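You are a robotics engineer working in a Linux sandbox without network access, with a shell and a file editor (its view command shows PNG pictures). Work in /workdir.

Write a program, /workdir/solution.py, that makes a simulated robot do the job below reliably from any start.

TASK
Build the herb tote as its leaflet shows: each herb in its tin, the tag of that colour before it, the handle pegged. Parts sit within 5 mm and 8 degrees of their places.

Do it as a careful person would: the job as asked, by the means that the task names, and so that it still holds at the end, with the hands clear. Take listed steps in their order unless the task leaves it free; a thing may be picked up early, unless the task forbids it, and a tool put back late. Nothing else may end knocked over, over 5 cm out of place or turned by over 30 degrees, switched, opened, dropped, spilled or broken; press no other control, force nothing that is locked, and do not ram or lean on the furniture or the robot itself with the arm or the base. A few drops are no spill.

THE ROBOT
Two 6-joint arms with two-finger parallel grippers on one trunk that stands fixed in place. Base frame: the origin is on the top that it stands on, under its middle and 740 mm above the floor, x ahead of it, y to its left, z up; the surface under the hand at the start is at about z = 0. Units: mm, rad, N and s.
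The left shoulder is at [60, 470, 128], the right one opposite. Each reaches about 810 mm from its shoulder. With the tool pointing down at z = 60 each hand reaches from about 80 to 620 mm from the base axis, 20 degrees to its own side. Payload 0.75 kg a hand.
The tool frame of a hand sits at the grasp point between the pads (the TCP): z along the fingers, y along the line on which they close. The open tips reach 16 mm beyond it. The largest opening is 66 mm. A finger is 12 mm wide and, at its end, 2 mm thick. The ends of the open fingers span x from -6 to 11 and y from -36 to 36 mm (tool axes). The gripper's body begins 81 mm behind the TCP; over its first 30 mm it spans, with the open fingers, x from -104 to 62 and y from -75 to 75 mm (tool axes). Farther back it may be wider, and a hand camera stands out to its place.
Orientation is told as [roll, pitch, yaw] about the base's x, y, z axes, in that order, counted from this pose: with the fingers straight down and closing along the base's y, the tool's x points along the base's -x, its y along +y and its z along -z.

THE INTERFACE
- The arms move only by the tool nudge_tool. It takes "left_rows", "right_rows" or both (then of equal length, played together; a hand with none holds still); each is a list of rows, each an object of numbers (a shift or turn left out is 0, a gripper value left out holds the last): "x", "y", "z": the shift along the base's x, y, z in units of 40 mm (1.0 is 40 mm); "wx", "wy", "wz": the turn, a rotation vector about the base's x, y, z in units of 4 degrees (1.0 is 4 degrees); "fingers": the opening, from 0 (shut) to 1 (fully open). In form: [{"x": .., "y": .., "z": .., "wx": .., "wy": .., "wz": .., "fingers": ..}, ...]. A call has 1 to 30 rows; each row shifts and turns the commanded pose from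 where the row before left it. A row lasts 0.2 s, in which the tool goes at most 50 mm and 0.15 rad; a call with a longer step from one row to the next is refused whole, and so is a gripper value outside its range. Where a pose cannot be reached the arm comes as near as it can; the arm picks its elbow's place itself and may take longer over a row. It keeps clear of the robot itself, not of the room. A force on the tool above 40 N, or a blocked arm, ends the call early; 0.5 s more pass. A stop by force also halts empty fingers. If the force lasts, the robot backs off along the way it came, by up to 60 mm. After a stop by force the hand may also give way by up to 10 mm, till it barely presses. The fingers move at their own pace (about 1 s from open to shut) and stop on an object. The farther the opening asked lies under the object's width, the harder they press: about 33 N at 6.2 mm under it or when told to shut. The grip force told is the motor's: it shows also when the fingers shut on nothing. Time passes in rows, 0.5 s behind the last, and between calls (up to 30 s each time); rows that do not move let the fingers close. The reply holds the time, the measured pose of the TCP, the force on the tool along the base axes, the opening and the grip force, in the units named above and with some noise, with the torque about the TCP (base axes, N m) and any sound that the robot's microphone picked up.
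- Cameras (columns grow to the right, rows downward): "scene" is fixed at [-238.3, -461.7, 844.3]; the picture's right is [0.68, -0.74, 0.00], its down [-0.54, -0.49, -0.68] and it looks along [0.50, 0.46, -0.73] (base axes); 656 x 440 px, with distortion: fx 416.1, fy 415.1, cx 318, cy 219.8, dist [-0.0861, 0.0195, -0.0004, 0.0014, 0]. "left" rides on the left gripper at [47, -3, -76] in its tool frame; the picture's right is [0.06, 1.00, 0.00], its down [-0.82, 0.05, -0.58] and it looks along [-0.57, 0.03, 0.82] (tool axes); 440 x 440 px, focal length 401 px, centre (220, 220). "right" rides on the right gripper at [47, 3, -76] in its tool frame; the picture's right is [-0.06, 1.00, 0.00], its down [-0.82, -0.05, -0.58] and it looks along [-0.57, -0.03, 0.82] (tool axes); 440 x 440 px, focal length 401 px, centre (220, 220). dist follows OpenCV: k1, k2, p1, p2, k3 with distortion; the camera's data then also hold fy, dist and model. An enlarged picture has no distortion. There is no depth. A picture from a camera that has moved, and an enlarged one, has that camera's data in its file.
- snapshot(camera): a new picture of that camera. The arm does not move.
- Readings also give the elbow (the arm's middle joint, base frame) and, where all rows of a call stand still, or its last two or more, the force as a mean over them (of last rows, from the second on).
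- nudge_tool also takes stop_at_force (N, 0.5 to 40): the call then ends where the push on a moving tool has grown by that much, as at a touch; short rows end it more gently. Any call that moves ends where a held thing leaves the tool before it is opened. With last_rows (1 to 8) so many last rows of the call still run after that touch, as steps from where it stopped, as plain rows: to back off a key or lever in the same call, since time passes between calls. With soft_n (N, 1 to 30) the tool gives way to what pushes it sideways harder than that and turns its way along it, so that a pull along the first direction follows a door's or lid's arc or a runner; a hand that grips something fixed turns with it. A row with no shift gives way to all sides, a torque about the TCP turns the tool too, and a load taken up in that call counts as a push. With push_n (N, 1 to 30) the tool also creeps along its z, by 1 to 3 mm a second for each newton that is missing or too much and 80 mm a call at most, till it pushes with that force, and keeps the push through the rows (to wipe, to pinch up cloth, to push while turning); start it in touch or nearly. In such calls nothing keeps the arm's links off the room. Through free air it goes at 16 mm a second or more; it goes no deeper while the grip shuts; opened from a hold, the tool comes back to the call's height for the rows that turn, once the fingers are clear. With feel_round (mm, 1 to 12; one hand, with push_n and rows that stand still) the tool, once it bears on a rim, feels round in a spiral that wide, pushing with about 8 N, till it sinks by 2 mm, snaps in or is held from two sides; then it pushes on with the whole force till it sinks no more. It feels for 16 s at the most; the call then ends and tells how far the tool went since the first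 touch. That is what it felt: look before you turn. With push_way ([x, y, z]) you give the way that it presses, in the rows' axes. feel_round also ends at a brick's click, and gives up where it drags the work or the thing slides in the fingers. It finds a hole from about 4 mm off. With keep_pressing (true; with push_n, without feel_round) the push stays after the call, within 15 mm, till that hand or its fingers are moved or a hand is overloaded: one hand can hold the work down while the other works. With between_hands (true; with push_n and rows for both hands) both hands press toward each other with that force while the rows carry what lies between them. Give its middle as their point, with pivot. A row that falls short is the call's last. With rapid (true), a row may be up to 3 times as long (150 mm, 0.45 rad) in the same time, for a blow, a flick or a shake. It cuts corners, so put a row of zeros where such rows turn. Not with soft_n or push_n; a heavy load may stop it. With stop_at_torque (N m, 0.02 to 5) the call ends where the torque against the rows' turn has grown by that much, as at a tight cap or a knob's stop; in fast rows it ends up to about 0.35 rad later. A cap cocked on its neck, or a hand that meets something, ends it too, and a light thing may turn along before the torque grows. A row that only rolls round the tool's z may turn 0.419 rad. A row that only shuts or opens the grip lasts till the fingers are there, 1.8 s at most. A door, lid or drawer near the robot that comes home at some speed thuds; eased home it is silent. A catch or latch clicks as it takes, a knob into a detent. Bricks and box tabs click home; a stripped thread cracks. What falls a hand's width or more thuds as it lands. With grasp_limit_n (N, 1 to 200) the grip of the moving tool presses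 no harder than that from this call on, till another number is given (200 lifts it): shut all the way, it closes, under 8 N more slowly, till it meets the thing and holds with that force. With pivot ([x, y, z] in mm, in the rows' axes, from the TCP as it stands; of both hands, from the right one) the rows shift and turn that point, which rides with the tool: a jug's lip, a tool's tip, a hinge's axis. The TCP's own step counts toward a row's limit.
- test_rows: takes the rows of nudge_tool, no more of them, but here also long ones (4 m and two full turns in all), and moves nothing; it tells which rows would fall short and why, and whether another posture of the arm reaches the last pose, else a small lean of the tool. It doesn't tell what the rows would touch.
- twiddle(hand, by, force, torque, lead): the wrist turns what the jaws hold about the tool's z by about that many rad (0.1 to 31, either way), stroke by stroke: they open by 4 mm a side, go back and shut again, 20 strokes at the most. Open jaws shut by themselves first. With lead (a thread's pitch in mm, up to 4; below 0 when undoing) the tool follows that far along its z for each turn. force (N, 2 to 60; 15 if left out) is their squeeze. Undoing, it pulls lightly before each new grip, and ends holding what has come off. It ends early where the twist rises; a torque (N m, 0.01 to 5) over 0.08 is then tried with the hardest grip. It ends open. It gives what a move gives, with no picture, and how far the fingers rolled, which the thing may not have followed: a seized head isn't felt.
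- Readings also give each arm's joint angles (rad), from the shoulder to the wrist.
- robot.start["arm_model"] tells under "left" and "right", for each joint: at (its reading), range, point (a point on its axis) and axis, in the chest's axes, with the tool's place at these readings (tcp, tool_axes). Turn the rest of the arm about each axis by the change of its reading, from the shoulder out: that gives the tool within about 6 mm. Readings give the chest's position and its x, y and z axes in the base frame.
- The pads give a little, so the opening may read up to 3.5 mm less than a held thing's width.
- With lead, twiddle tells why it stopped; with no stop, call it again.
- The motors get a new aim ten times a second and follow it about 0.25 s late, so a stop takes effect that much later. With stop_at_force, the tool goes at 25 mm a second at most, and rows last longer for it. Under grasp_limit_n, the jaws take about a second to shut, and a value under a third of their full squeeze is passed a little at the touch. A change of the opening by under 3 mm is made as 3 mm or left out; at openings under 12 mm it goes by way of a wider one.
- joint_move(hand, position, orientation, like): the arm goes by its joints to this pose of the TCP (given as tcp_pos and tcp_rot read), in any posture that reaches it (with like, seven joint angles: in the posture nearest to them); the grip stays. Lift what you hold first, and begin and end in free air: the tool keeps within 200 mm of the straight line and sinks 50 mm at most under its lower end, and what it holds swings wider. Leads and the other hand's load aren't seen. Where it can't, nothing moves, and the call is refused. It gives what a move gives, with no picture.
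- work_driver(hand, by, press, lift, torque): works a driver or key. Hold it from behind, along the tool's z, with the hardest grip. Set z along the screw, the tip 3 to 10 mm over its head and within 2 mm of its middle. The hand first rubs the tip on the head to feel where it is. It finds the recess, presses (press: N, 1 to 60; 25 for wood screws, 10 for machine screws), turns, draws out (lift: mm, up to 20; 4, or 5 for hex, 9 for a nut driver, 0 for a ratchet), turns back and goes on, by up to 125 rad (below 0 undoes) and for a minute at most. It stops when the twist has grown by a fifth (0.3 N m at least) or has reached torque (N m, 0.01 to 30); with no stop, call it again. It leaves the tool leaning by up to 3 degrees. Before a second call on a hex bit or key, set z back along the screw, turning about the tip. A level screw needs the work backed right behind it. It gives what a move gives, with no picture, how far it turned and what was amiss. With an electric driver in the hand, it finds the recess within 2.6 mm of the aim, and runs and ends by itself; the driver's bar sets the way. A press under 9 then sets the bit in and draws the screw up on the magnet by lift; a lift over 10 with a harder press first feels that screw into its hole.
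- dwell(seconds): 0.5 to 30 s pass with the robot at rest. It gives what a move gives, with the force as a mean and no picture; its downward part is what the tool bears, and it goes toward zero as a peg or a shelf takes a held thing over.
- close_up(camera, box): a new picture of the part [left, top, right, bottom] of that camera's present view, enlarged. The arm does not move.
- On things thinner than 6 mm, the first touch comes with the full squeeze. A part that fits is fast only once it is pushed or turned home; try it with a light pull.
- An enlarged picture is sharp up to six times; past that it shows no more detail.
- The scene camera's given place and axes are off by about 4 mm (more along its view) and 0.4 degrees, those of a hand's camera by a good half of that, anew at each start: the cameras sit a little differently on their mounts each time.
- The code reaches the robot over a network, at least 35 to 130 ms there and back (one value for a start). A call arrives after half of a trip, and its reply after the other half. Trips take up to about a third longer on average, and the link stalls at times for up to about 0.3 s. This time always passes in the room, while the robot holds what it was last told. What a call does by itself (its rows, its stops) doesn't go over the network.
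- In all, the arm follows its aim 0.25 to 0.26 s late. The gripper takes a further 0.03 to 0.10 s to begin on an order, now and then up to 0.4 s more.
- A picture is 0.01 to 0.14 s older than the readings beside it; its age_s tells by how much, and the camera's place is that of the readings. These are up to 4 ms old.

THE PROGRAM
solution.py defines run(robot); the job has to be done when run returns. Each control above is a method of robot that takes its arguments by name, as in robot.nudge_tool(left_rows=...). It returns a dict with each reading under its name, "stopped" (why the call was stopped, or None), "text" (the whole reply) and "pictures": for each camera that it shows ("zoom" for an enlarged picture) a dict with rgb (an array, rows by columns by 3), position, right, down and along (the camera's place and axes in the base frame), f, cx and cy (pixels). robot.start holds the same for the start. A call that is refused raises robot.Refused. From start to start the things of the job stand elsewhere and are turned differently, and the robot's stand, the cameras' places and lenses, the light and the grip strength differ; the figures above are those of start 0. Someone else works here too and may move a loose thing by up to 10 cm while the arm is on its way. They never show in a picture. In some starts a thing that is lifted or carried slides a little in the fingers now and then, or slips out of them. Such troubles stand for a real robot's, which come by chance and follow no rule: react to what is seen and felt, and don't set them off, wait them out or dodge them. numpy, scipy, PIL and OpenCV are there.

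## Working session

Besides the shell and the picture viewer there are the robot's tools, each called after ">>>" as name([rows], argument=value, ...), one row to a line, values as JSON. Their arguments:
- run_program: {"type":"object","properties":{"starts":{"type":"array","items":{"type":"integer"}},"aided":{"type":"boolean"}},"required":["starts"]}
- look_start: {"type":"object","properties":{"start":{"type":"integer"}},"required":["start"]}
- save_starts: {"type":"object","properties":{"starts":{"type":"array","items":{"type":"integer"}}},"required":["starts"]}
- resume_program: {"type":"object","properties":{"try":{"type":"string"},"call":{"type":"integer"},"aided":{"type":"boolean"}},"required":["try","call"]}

Start 0 reads:
time: 0.0
left_tcp_pos: [316.7, 273.5, 307.3]
left_tcp_rot: [0.009, 0.01, -0.002]
left_contact_force: [-0.1, -0.2, 0.0]
left_wrist_torque: [0.04, 0.01, -0.02]
left_gripper_width: 66.1
left_finger_force: 0.0
left_joint angles: [0.654, -0.079, 0.0, 1.396, 0.0, 1.838, 0.651]
left_elbow: [87.9, 447.9, 432.1]
right_tcp_pos: [350.9, -36.9, 215.1]
right_tcp_rot: [-0.012, 0.007, 0.004]
right_contact_force: [-0.1, -0.8, 0.3]
right_wrist_torque: [-0.02, -0.03, -0.03]
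right_gripper_width: 66.1
right_finger_force: 0.0
right_joint angles: [0.979, 0.714, 0.0, 0.522, -0.002, 1.922, 0.976]
right_elbow: [195.0, -270.2, 316.0]
chest position: [0.0, -0.1, 128.1]
chest axes: [[1.0, 0.0004, 0.0], [-0.0004, 1.0, 0.0], [0.0, 0.0, 1.0]]
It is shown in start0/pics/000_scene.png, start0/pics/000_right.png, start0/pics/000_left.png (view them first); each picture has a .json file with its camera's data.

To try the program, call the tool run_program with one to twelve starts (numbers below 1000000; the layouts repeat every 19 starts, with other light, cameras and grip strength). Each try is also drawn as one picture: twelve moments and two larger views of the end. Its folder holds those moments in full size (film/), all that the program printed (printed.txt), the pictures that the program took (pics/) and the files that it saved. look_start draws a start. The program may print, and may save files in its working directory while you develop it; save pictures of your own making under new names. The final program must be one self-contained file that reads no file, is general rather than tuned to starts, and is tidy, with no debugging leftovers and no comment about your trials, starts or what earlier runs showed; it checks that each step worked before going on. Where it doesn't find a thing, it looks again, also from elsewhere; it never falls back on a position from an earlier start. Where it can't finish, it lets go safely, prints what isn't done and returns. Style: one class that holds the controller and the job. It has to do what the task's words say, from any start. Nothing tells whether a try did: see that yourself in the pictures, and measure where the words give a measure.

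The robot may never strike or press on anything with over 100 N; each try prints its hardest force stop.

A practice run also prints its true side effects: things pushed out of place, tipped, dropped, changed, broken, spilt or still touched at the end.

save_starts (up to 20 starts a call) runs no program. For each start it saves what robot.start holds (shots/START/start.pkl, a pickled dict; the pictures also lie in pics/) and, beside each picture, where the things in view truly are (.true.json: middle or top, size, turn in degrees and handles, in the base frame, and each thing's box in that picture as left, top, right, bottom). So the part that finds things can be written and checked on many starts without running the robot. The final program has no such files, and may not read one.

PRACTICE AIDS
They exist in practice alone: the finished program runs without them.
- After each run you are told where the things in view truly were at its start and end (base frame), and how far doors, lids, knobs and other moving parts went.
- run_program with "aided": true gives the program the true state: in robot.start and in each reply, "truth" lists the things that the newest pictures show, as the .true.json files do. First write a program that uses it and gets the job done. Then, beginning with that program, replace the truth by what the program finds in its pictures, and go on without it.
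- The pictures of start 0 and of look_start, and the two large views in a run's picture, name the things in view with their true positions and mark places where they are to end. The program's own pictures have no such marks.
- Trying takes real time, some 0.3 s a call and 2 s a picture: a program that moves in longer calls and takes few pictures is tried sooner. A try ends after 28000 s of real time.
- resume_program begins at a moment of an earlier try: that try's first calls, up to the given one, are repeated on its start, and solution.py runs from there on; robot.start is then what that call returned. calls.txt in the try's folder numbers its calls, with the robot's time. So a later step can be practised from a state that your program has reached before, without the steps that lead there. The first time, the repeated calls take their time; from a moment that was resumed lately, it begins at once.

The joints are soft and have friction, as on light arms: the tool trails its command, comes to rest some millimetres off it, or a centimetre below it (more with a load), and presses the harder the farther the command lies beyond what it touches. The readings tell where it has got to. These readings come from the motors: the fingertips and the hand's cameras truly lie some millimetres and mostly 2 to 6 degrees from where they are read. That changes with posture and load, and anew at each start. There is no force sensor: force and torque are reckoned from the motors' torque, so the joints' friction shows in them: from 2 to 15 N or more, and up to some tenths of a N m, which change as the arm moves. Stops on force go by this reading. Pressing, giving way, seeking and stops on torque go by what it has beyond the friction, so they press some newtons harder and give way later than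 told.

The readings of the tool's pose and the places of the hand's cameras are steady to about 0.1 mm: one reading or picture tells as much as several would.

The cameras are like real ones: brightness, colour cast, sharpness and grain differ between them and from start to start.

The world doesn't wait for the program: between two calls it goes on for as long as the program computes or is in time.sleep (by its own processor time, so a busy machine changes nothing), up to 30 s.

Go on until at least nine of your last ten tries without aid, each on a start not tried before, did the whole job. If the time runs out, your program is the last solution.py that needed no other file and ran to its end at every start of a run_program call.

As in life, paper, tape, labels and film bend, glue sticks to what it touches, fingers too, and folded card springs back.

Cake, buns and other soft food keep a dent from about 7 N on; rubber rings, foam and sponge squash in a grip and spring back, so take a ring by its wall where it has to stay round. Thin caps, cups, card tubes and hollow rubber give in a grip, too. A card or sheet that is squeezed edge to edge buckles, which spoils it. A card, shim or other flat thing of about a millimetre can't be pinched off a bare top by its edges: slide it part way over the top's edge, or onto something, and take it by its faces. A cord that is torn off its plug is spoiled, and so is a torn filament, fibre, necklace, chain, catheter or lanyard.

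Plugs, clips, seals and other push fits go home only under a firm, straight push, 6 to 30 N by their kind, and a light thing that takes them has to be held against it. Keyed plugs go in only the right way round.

```bash
cd /workdir; ls -laR . | head -60; cat start0/pics/*.json; nproc; free -g; python3 -V; pip list 2>/dev/null
```

```text
.:
total 16
drwxr-xr-x  4 agent agent 4096 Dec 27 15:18 .
drwxr-xr-x 22 root  root  4096 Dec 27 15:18 ..
drwxr-xr-x  2 agent agent 4096 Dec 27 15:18 pics
drwxr-xr-x  3 agent agent 4096 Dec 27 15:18 start0

./pics:
total 8
drwxr-xr-x 2 agent agent 4096 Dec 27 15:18 .
drwxr-xr-x 4 agent agent 4096 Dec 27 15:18 ..

./start0:
total 12
drwxr-xr-x 3 agent agent 4096 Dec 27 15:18 .
drwxr-xr-x 4 agent agent 4096 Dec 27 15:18 ..
drwxr-xr-x 2 agent agent 4096 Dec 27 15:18 pics

./start0/pics:
total 940
drwxr-xr-x 2 agent agent   4096 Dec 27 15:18 .
drwxr-xr-x 3 agent agent   4096 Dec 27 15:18 ..
-rw-r--r-- 1 agent agent    193 Jan  1  1970 000_left.json
-rw-r--r-- 1 agent agent 285550 Jan  1  1970 000_left.png
-rw-r--r-- 1 agent agent    195 Jan  1  1970 000_right.json
-rw-r--r-- 1 agent agent 258820 Jan  1  1970 000_right.png
-rw-r--r-- 1 agent agent    276 Jan  1  1970 000_scene.json
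-rw-r--r-- 1 agent agent 391229 Jan  1  1970 000_scene.png
{"position": [270.9, 269.8, 382.8], "right": [-0.0592, 0.9981, 0.0097], "down": [0.8212, 0.0432, 0.569], "along": [0.5675, 0.0417, -0.8223], "f": 401.1, "cx": 220.0, "cy": 220.0, "age_s": 0.08}{"position": [303.9, -33.8, 290.3], "right": [0.0548, 0.9984, -0.0126], "down": [0.8196, -0.0378, 0.5717], "along": [0.5704, -0.0417, -0.8204], "f": 401.1, "cx": 220.0, "cy": 220.0, "age_s": 0.1}{"position": [-238.3, -461.7, 844.3], "right": [0.6777, -0.7353, 0.0], "down": [-0.5368, -0.4948, -0.6834], "along": [0.5025, 0.4631, -0.7301], "f": 416.1, "cx": 318.0, "cy": 219.8, "fy": 415.1, "dist": [-0.0861, 0.0195, -0.0004, 0.0014, 0], "model": "radial", "age_s": 0.103}2
               total        used        free      shared  buff/cache   available
Mem:               3           0           3           0           0           3
Swap:              0           0           0
Python 3.13.15
```

View /workdir/start0/pics/000_scene.png

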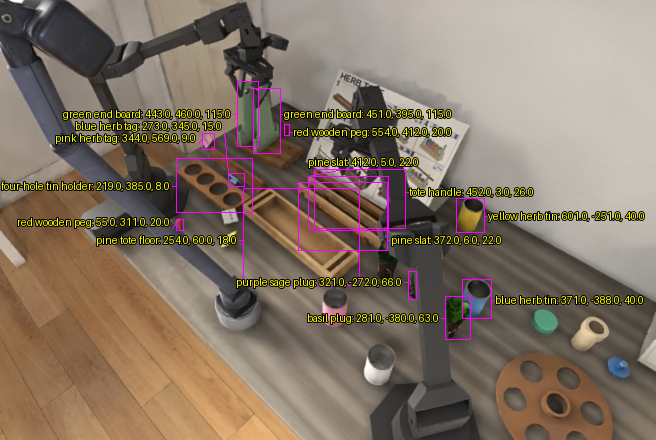

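View /workdir/start0/pics/000_right.png

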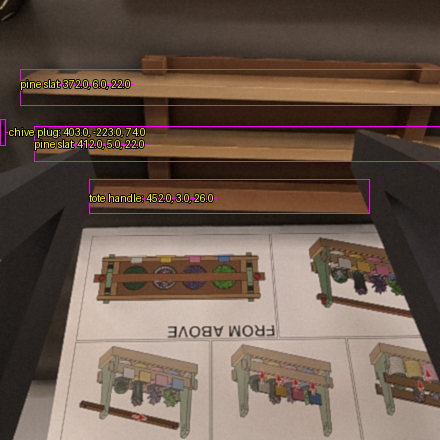

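View /workdir/start0/pics/000_left.png

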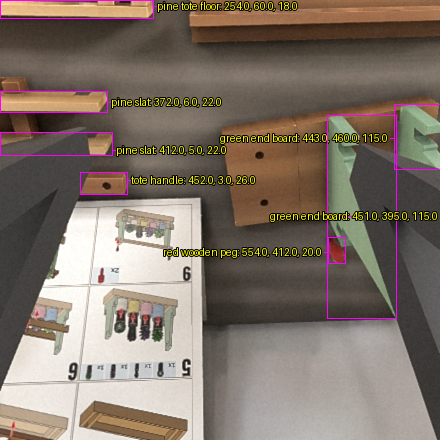

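>>> save_starts(starts=[0,1,2,3,4,5,6,7,8,9,10,11,12,13,14,15,16,17,18])

```text
shots/0: start.pkl, pics/000_scene.true.json, pics/000_right.true.json, pics/000_left.true.json
shots/1: start.pkl, pics/000_scene.true.json, pics/000_right.true.json, pics/000_left.true.json
shots/2: start.pkl, pics/000_scene.true.json, pics/000_right.true.json, pics/000_left.true.json
shots/3: start.pkl, pics/000_scene.true.json, pics/000_right.true.json, pics/000_left.true.json
shots/4: start.pkl, pics/000_scene.true.json, pics/000_right.true.json, pics/000_left.true.json
shots/5: start.pkl, pics/000_scene.true.json, pics/000_right.true.json, pics/000_left.true.json
shots/6: start.pkl, pics/000_scene.true.json, pics/000_right.true.json, pics/000_left.true.json
shots/7: start.pkl, pics/000_scene.true.json, pics/000_right.true.json, pics/000_left.true.json
shots/8: start.pkl, pics/000_scene.true.json, pics/000_right.true.json, pics/000_left.true.json
shots/9: start.pkl, pics/000_scene.true.json, pics/000_right.true.json, pics/000_left.true.json
shots/10: start.pkl, pics/000_scene.true.json, pics/000_right.true.json, pics/000_left.true.json
shots/11: start.pkl, pics/000_scene.true.json, pics/000_right.true.json, pics/000_left.true.json
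shots/12: start.pkl, pics/000_scene.true.json, pics/000_right.true.json, pics/000_left.true.json
shots/13: start.pkl, pics/000_scene.true.json, pics/000_right.true.json, pics/000_left.true.json
shots/14: start.pkl, pics/000_scene.true.json, pics/000_right.true.json, pics/000_left.true.json
shots/15: start.pkl, pics/000_scene.true.json, pics/000_right.true.json, pics/000_left.true.json
shots/16: start.pkl, pics/000_scene.true.json, pics/000_right.true.json, pics/000_left.true.json
shots/17: start.pkl, pics/000_scene.true.json, pics/000_right.true.json, pics/000_left.true.json
shots/18: start.pkl, pics/000_scene.true.json, pics/000_right.true.json, pics/000_left.true.json
```

>>> look_start(start=1)

```text
time: 0.0
left_tcp_pos: [293.8, 298.6, 340.4]
left_tcp_rot: [0.009, 0.01, 0.0]
left_contact_force: [0.3, -0.3, 0.0]
left_wrist_torque: [-0.01, 0.0, -0.02]
left_gripper_width: 66.0
left_finger_force: 0.1
left_joint angles: [0.634, -0.155, 0.0, 1.363, -0.002, 1.948, 0.632]
left_elbow: [70.2, 463.0, 433.9]
right_tcp_pos: [350.8, -37.1, 214.7]
right_tcp_rot: [-0.016, 0.011, 0.003]
right_contact_force: [0.3, 1.9, 1.2]
right_wrist_torque: [-0.02, 0.02, 0.03]
right_gripper_width: 66.0
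right_finger_force: 0.1
right_joint angles: [0.979, 0.717, 0.0, 0.515, 0.0, 1.927, 0.974]
right_elbow: [195.1, -269.0, 314.9]
chest position: [0.1, -0.1, 128.0]
chest axes: [[1.0, 0.0, 0.0], [0.0, 1.0, 0.0], [0.0, 0.0, 1.0]]
pictures: runs/002_start1/pics/000_scene.png, runs/002_start1/pics/000_right.png, runs/002_start1/pics/000_left.png
```

```bash
cd /workdir; ls -R shots/0 runs; cat shots/0/pics/000_scene.true.json; echo; cat shots/0/pics/000_left.true.json; python3 -c "
import pickle
d=pickle.load(open('shots/0/start.pkl','rb'))
for k,v in d.items():
    if k=='pictures':
        for c,p in v.items(): print(c,{a:(b.shape if hasattr(b,'shape') else b) for a,b in p.items()})
    else: print(k,':',v)
"; python3 -c "
import numpy,scipy,cv2,PIL;print(numpy.__version__,scipy.__version__,cv2.__version__,PIL.__version__)"; python3 -c "help('modules')" 2>/dev/null | tail -90; which gcc g++ cc clang
```

```text
runs:
002_start1

runs/002_start1:
pics

runs/002_start1/pics:
000_left.json
000_left.png
000_right.json
000_right.png
000_scene.json
000_scene.png

shots/0:
pics
start.pkl

shots/0/pics:
000_left.json
000_left.png
000_left.true.json
000_right.json
000_right.png
000_right.true.json
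000_scene.json
000_scene.png
000_scene.true.json
{"time_s": 0.0, "things": [{"name": "pine tote floor", "centre": [254.0, 60.0, 18.0], "size": [340.0, 100.0, 36.0], "yaw": -92.0, "tilt": 0, "foot_top_z": [0.0, 36.0], "box": [243, 188, 359, 285]}, {"name": "four-hole tin holder", "centre": [219.0, 385.0, 8.0], "size": [263.0, 82.0, 16.0], "yaw": -90.0, "tilt": 0, "foot_top_z": [0.0, 16.0], "box": [176, 158, 252, 212]}, {"name": "green end board", "centre": [443.0, 460.0, 115.0], "size": [12.0, 112.0, 220.0], "yaw": -83.0, "tilt": 0, "foot_top_z": [5.0, 225.0], "box": [237, 81, 258, 146]}, {"name": "pine slat", "centre": [372.0, 6.0, 22.0], "size": [344.0, 8.0, 34.0], "yaw": -92.0, "tilt": 0, "foot_top_z": [5.0, 39.0], "box": [298, 182, 387, 250]}, {"name": "pink herb tag", "centre": [344.0, 569.0, 9.0], "size": [44.0, 16.0, 38.0], "yaw": 72.0, "tilt": 132, "foot_top_z": [-9.0, 28.0], "box": [202, 133, 214, 149]}, {"name": "green end board", "centre": [451.0, 395.0, 115.0], "size": [12.0, 112.0, 220.0], "yaw": -83.0, "tilt": 0, "foot_top_z": [5.0, 225.0], "box": [253, 88, 280, 153]}, {"name": "pine slat", "centre": [412.0, 5.0, 22.0], "size": [344.0, 8.0, 34.0], "yaw": -92.0, "tilt": 0, "foot_top_z": [5.0, 39.0], "box": [308, 176, 388, 230]}, {"name": "chive plug", "centre": [403.0, -223.0, 74.0], "size": [44.0, 44.0, 148.0], "yaw": -104.0, "tilt": 0, "foot_top_z": [0.0, 148.0]}, {"name": "basil plug", "centre": [281.0, -380.0, 63.0], "size": [48.0, 48.0, 126.0], "yaw": 11.0, "tilt": 0, "foot_top_z": [0.0, 126.0], "box": [445, 296, 470, 339]}, {"name": "blue herb tin", "centre": [371.0, -388.0, 40.0], "size": [54.0, 54.0, 80.0], "yaw": -127.0, "tilt": 0, "foot_top_z": [0.0, 80.0], "box": [462, 279, 491, 318]}, {"name": "tote handle", "centre": [452.0, 3.0, 26.0], "size": [368.0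, 18.0, 14.0], "yaw": -92.0, "tilt": 0, "foot_top_z": [19.0, 33.0], "box": [314, 169, 405, 228]}, {"name": "blue herb tag", "centre": [273.0, 345.0, 15.0], "size": [44.0, 16.0, 38.0], "yaw": 94.0, "tilt": 29, "foot_top_z": [-6.0, 35.0], "box": [228, 173, 244, 186]}, {"name": "red wooden peg", "centre": [554.0, 412.0, 20.0], "size": [14.0, 14.0, 40.0], "yaw": 171.0, "tilt": 0, "foot_top_z": [0.0, 40.0], "box": [284, 124, 289, 135]}, {"name": "purple sage plug", "centre": [321.0, -272.0, 66.0], "size": [46.0, 46.0, 132.0], "yaw": -7.0, "tilt": 0, "foot_top_z": [0.0, 132.0], "box": [408, 271, 416, 299]}, {"name": "red wooden peg", "centre": [55.0, 311.0, 20.0], "size": [14.0, 14.0, 40.0], "yaw": -72.0, "tilt": 0, "foot_top_z": [0.0, 40.0], "box": [176, 219, 183, 230]}, {"name": "yellow herb tin", "centre": [601.0, -251.0, 40.0], "size": [54.0, 54.0, 80.0], "yaw": -100.0, "tilt": 0, "foot_top_z": [0.0, 80.0], "box": [456, 198, 484, 232]}]}
{"time_s": 0.0, "things": [{"name": "pine tote floor", "centre": [254.0, 60.0, 18.0], "size": [340.0, 100.0, 36.0], "yaw": -92.0, "tilt": 0, "foot_top_z": [0.0, 36.0], "box": [0, 0, 153, 18]}, {"name": "four-hole tin holder", "centre": [219.0, 385.0, 8.0], "size": [263.0, 82.0, 16.0], "yaw": -90.0, "tilt": 0, "foot_top_z": [0.0, 16.0]}, {"name": "green end board", "centre": [443.0, 460.0, 115.0], "size": [12.0, 112.0, 220.0], "yaw": -83.0, "tilt": 0, "foot_top_z": [5.0, 225.0], "box": [394, 104, 440, 169]}, {"name": "pine slat", "centre": [372.0, 6.0, 22.0], "size": [344.0, 8.0, 34.0], "yaw": -92.0, "tilt": 0, "foot_top_z": [5.0, 39.0], "box": [0, 91, 107, 112]}, {"name": "pink herb tag", "centre": [344.0, 569.0, 9.0], "size": [44.0, 16.0, 38.0], "yaw": 72.0, "tilt": 132, "foot_top_z": [-9.0, 28.0]}, {"name": "green end board", "centre": [451.0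, 395.0, 115.0], "size": [12.0, 112.0, 220.0], "yaw": -83.0, "tilt": 0, "foot_top_z": [5.0, 225.0], "box": [327, 115, 396, 318]}, {"name": "pine slat", "centre": [412.0, 5.0, 22.0], "size": [344.0, 8.0, 34.0], "yaw": -92.0, "tilt": 0, "foot_top_z": [5.0, 39.0], "box": [0, 132, 112, 155]}, {"name": "chive plug", "centre": [403.0, -223.0, 74.0], "size": [44.0, 44.0, 148.0], "yaw": -104.0, "tilt": 0, "foot_top_z": [0.0, 148.0]}, {"name": "basil plug", "centre": [281.0, -380.0, 63.0], "size": [48.0, 48.0, 126.0], "yaw": 11.0, "tilt": 0, "foot_top_z": [0.0, 126.0]}, {"name": "blue herb tin", "centre": [371.0, -388.0, 40.0], "size": [54.0, 54.0, 80.0], "yaw": -127.0, "tilt": 0, "foot_top_z": [0.0, 80.0]}, {"name": "tote handle", "centre": [452.0, 3.0, 26.0], "size": [368.0, 18.0, 14.0], "yaw": -92.0, "tilt": 0, "foot_top_z": [19.0, 33.0], "box": [80, 172, 127, 194]}, {"name": "blue herb tag", "centre": [273.0, 345.0, 15.0], "size": [44.0, 16.0, 38.0], "yaw": 94.0, "tilt": 29, "foot_top_z": [-6.0, 35.0]}, {"name": "red wooden peg", "centre": [554.0, 412.0, 20.0], "size": [14.0, 14.0, 40.0], "yaw": 171.0, "tilt": 0, "foot_top_z": [0.0, 40.0], "box": [328, 237, 345, 263]}, {"name": "purple sage plug", "centre": [321.0, -272.0, 66.0], "size": [46.0, 46.0, 132.0], "yaw": -7.0, "tilt": 0, "foot_top_z": [0.0, 132.0]}, {"name": "red wooden peg", "centre": [55.0, 311.0, 20.0], "size": [14.0, 14.0, 40.0], "yaw": -72.0, "tilt": 0, "foot_top_z": [0.0, 40.0]}, {"name": "yellow herb tin", "centre": [601.0, -251.0, 40.0], "size": [54.0, 54.0, 80.0], "yaw": -100.0, "tilt": 0, "foot_top_z": [0.0, 80.0]}]}stopped : None
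text : time: 0.0
left_tcp_pos: [316.7, 273.5, 307.3]
left_tcp_rot: [0.009, 0.01, -0.002]
left_contact_force: [-0.1, -0.2, 0.0]
left_wrist_torque: [0.04, 0.01, -0.02]
left_gripper_width: 66.1
left_finger_force: 0.0
left_joint angles: [0.654, -0.079, 0.0, 1.396, 0.0, 1.838, 0.651]
left_elbow: [87.9, 447.9, 432.1]
right_tcp_pos: [350.9, -36.9, 215.1]
right_tcp_rot: [-0.012, 0.007, 0.004]
right_contact_force: [-0.1, -0.8, 0.3]
right_wrist_torque: [-0.02, -0.03, -0.03]
right_gripper_width: 66.1
right_finger_force: 0.0
right_joint angles: [0.979, 0.714, 0.0, 0.522, -0.002, 1.922, 0.976]
right_elbow: [195.0, -270.2, 316.0]
chest position: [0.0, -0.1, 128.1]
chest axes: [[1.0, 0.0004, 0.0], [-0.0004, 1.0, 0.0], [0.0, 0.0, 1.0]]
time : 0.0
left_tcp_pos : [316.7, 273.5, 307.3]
left_tcp_rot : [0.009, 0.01, -0.002]
left_contact_force : [-0.1, -0.2, 0.0]
left_wrist_torque : [0.04, 0.01, -0.02]
left_gripper_width : 66.1
left_finger_force : 0.0
left_joint angles : [0.654, -0.079, 0.0, 1.396, 0.0, 1.838, 0.651]
left_elbow : [87.9, 447.9, 432.1]
right_tcp_pos : [350.9, -36.9, 215.1]
right_tcp_rot : [-0.012, 0.007, 0.004]
right_contact_force : [-0.1, -0.8, 0.3]
right_wrist_torque : [-0.02, -0.03, -0.03]
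right_gripper_width : 66.1
right_finger_force : 0.0
right_joint angles : [0.979, 0.714, 0.0, 0.522, -0.002, 1.922, 0.976]
right_elbow : [195.0, -270.2, 316.0]
chest position : [0.0, -0.1, 128.1]
chest axes : [[1.0, 0.0004, 0.0], [-0.0004, 1.0, 0.0], [0.0, 0.0, 1.0]]
scene {'position': (3,), 'right': (3,), 'down': (3,), 'along': (3,), 'f': 416.1, 'cx': 318.0, 'cy': 219.8, 'fy': 415.1, 'dist': (5,), 'model': 'radial', 'age_s': 0.103, 'rgb': (440, 656, 3)}
right {'position': (3,), 'right': (3,), 'down': (3,), 'along': (3,), 'f': 401.1, 'cx': 220.0, 'cy': 220.0, 'age_s': 0.1, 'rgb': (440, 440, 3)}
left {'position': (3,), 'right': (3,), 'down': (3,), 'along': (3,), 'f': 401.1, 'cx': 220.0, 'cy': 220.0, 'age_s': 0.08, 'rgb': (440, 440, 3)}
arm_model : {'left': {'at': [0.65397, -0.07924, 0.0, 1.39679, -0.00087, 1.83766, 0.65118], 'range': [[-3.05433, 3.05433], [-1.81514, 1.22173], [0.0, 0.0], [0.03491, 3.10669], [-3.05433, 3.05433], [-1.8326, 2.19911], [-3.05433, 3.05433]], 'point': [[60.0, 470.0, -48.0], [60.0, 470.0, 0.0], [60.0, 470.0, 0.0], [88.3, 448.3, 303.8], [242.0, 330.5, 353.9], [318.8, 271.6, 379.0], [317.7, 272.6, 274.2]], 'axis': [[0.0, 0.0, -1.0], [0.6083, 0.7937, 0.0], [0.0, 0.0, 0.0], [0.6083, 0.7937, 0.0], [-0.7684, 0.5889, -0.2505], [0.6081, 0.7938, 0.0008], [0.0104, -0.009, 0.9999]], 'slides': [False, False, False, False, False, False, False], 'tcp': [316.8, 273.4, 179.2], 'tool_axes': [[-1.0, 0.0017, 0.0096], [0.0018, 1.0, 0.0089], [-0.0096, 0.009, -0.9999]]}, 'right': {'at': [0.97965, 0.71297, 0.0, 0.5222, -0.00122, 1.92126, 0.97529], 'range': [[-3.05433, 3.05433], [-1.81514, 1.22173], [0.0, 0.0], [0.03491, 3.10669], [-3.05433, 3.05433], [-1.8326, 2.19911], [-3.05433, 3.05433]], 'point': [[60.0, -470.0, -48.0], [60.0, -470.0, 0.0], [60.0, -470.0, 0.0], [194.5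, -269.7, 188.0], [299.7, -112.8, 253.9], [352.3, -34.4, 286.8], [351.5, -35.8, 182.1]], 'axis': [[0.0, 0.0, 1.0], [-0.8303, 0.5572, 0.0], [0.0, 0.0, 0.0], [-0.8303, 0.5572, 0.0], [0.5262, 0.784, 0.3293], [-0.8301, 0.5576, -0.0012], [-0.0073, -0.013, -0.9999]], 'slides': [False, False, False, False, False, False, False], 'tcp': [350.9, -37.0, 87.1], 'tool_axes': [[-1.0, -0.0032, 0.0066], [-0.0033, 0.9999, -0.013], [-0.0065, -0.013, -0.9999]]}}
2.3.5 1.16.1 4.12.0 12.3.0

Please wait a moment while I gather a list of all available modules...

OpenGL              _stat               fcntl               readline
PIL                 _statistics         filecmp             reprlib
__future__          _string             fileinput           resource
__hello__           _strptime           fnmatch             rlcompleter
__phello__          _struct             fractions           robot_link
_abc                _suggestions        fsspec              runpy
_aix_support        _symtable           ftplib              sched
_android_support    _sysconfig          functools           scipy
_apple_support      _sysconfigdata__linux_x86_64-linux-gnu gc                  secrets
_ast                _testbuffer         genericpath         select
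_asyncio            _testcapi           getopt              selectors
_bisect             _testclinic         getpass             shelve
_blake2             _testclinic_limited gettext             shlex
_bz2                _testexternalinspection glfw                shutil
_codecs             _testimportmultiple glob                signal
_codecs_cn          _testinternalcapi   graphlib            site
_codecs_hk          _testlimitedcapi    grp                 smtplib
_codecs_iso2022     _testmultiphase     gzip                socket
_codecs_jp          _testsinglephase    hashlib             socketserver
_codecs_kr          _thread             heapq               sqlite3
_codecs_tw          _threading_local    hmac                sre_compile
_collections        _tokenize           html                sre_constants
_collections_abc    _tracemalloc        http                sre_parse
_colorize           _typing             idlelib             ssl
_compat_pickle      _uuid               imaplib             stat
_compression        _warnings           importlib           statistics
_contextvars        _weakref            importlib_resources string
_csv                _weakrefset         inspect             stringprep
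_ctypes             _xxtestfuzz         io                  struct
_ctypes_test        _zoneinfo           ipaddress           subprocess
_curses             abc                 itertools           symtable
_curses_panel       absl                json                sys
_datetime           antigravity         keyword             sysconfig
_dbm                argparse            linecache           syslog
_decimal            array               locale              tabnanny
_elementtree        ast                 logging             tarfile
_functools          asyncio             lzma                tempfile
_gdbm               atexit              mailbox             termios
_hashlib            base64              marshal             test
_heapq              bdb                 math                textwrap
_imp                binascii            mimetypes           this
_interpchannels     bisect              mmap                threading
_interpqueues       builtins            modulefinder        time
_interpreters       bz2                 mujoco              timeit
_io                 cProfile            multiprocessing     tkinter
_ios_support        calendar            netrc               token
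_json               cmath               ntpath              tokenize
_locale             cmd                 nturl2path          tomllib
_lsprof             code                numbers             trace
_lzma               codecs              numpy               traceback
_markupbase         codeop              opcode              tracemalloc
_md5                collections         operator            tty
_multibytecodec     colorsys            optparse            turtle
_multiprocessing    compileall          os                  turtledemo
_opcode             concurrent          pathlib             types
_opcode_metadata    configparser        pdb                 typing
_operator           contextlib          pickle              typing_extensions
_osx_support        contextvars         pickletools         unicodedata
_pickle             copy                pkgutil             unittest
_posixshmem         copyreg             platform            urllib
_posixsubprocess    csv                 plistlib            uuid
_py_abc             ctypes              poplib              venv
_pydatetime         curses              posix               warnings
_pydecimal          cv2                 posixpath           wave
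_pyio               dataclasses         pprint              weakref
_pylong             datetime            profile             webbrowser
_pyrepl             dbm                 pstats              wsgiref
_queue              decimal             pty                 xml
_random             difflib             pwd                 xmlrpc
_sha1               dis                 py_compile          xxlimited
_sha2               doctest             pyclbr              xxlimited_35
_sha3               email               pydoc               xxsubtype
_signal             encodings           pydoc_data          zipapp
_sitebuiltins       ensurepip           pyexpat             zipfile
_socket             enum                queue               zipimport
_sqlite3            errno               quopri              zipp
_sre                etils               random              zlib
_ssl                faulthandler        re                  zoneinfo

Enter any module name to get more help.  Or, type "modules spam" to search
for modules whose name or summary contain the string "spam".
which: no gcc in (/usr/local/sbin:/usr/local/bin:/usr/sbin:/usr/bin:/sbin:/bin)
which: no g++ in (/usr/local/sbin:/usr/local/bin:/usr/sbin:/usr/bin:/sbin:/bin)
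which: no cc in (/usr/local/sbin:/usr/local/bin:/usr/sbin:/usr/bin:/sbin:/bin)
which: no clang in (/usr/local/sbin:/usr/local/bin:/usr/sbin:/usr/bin:/sbin:/bin)
```

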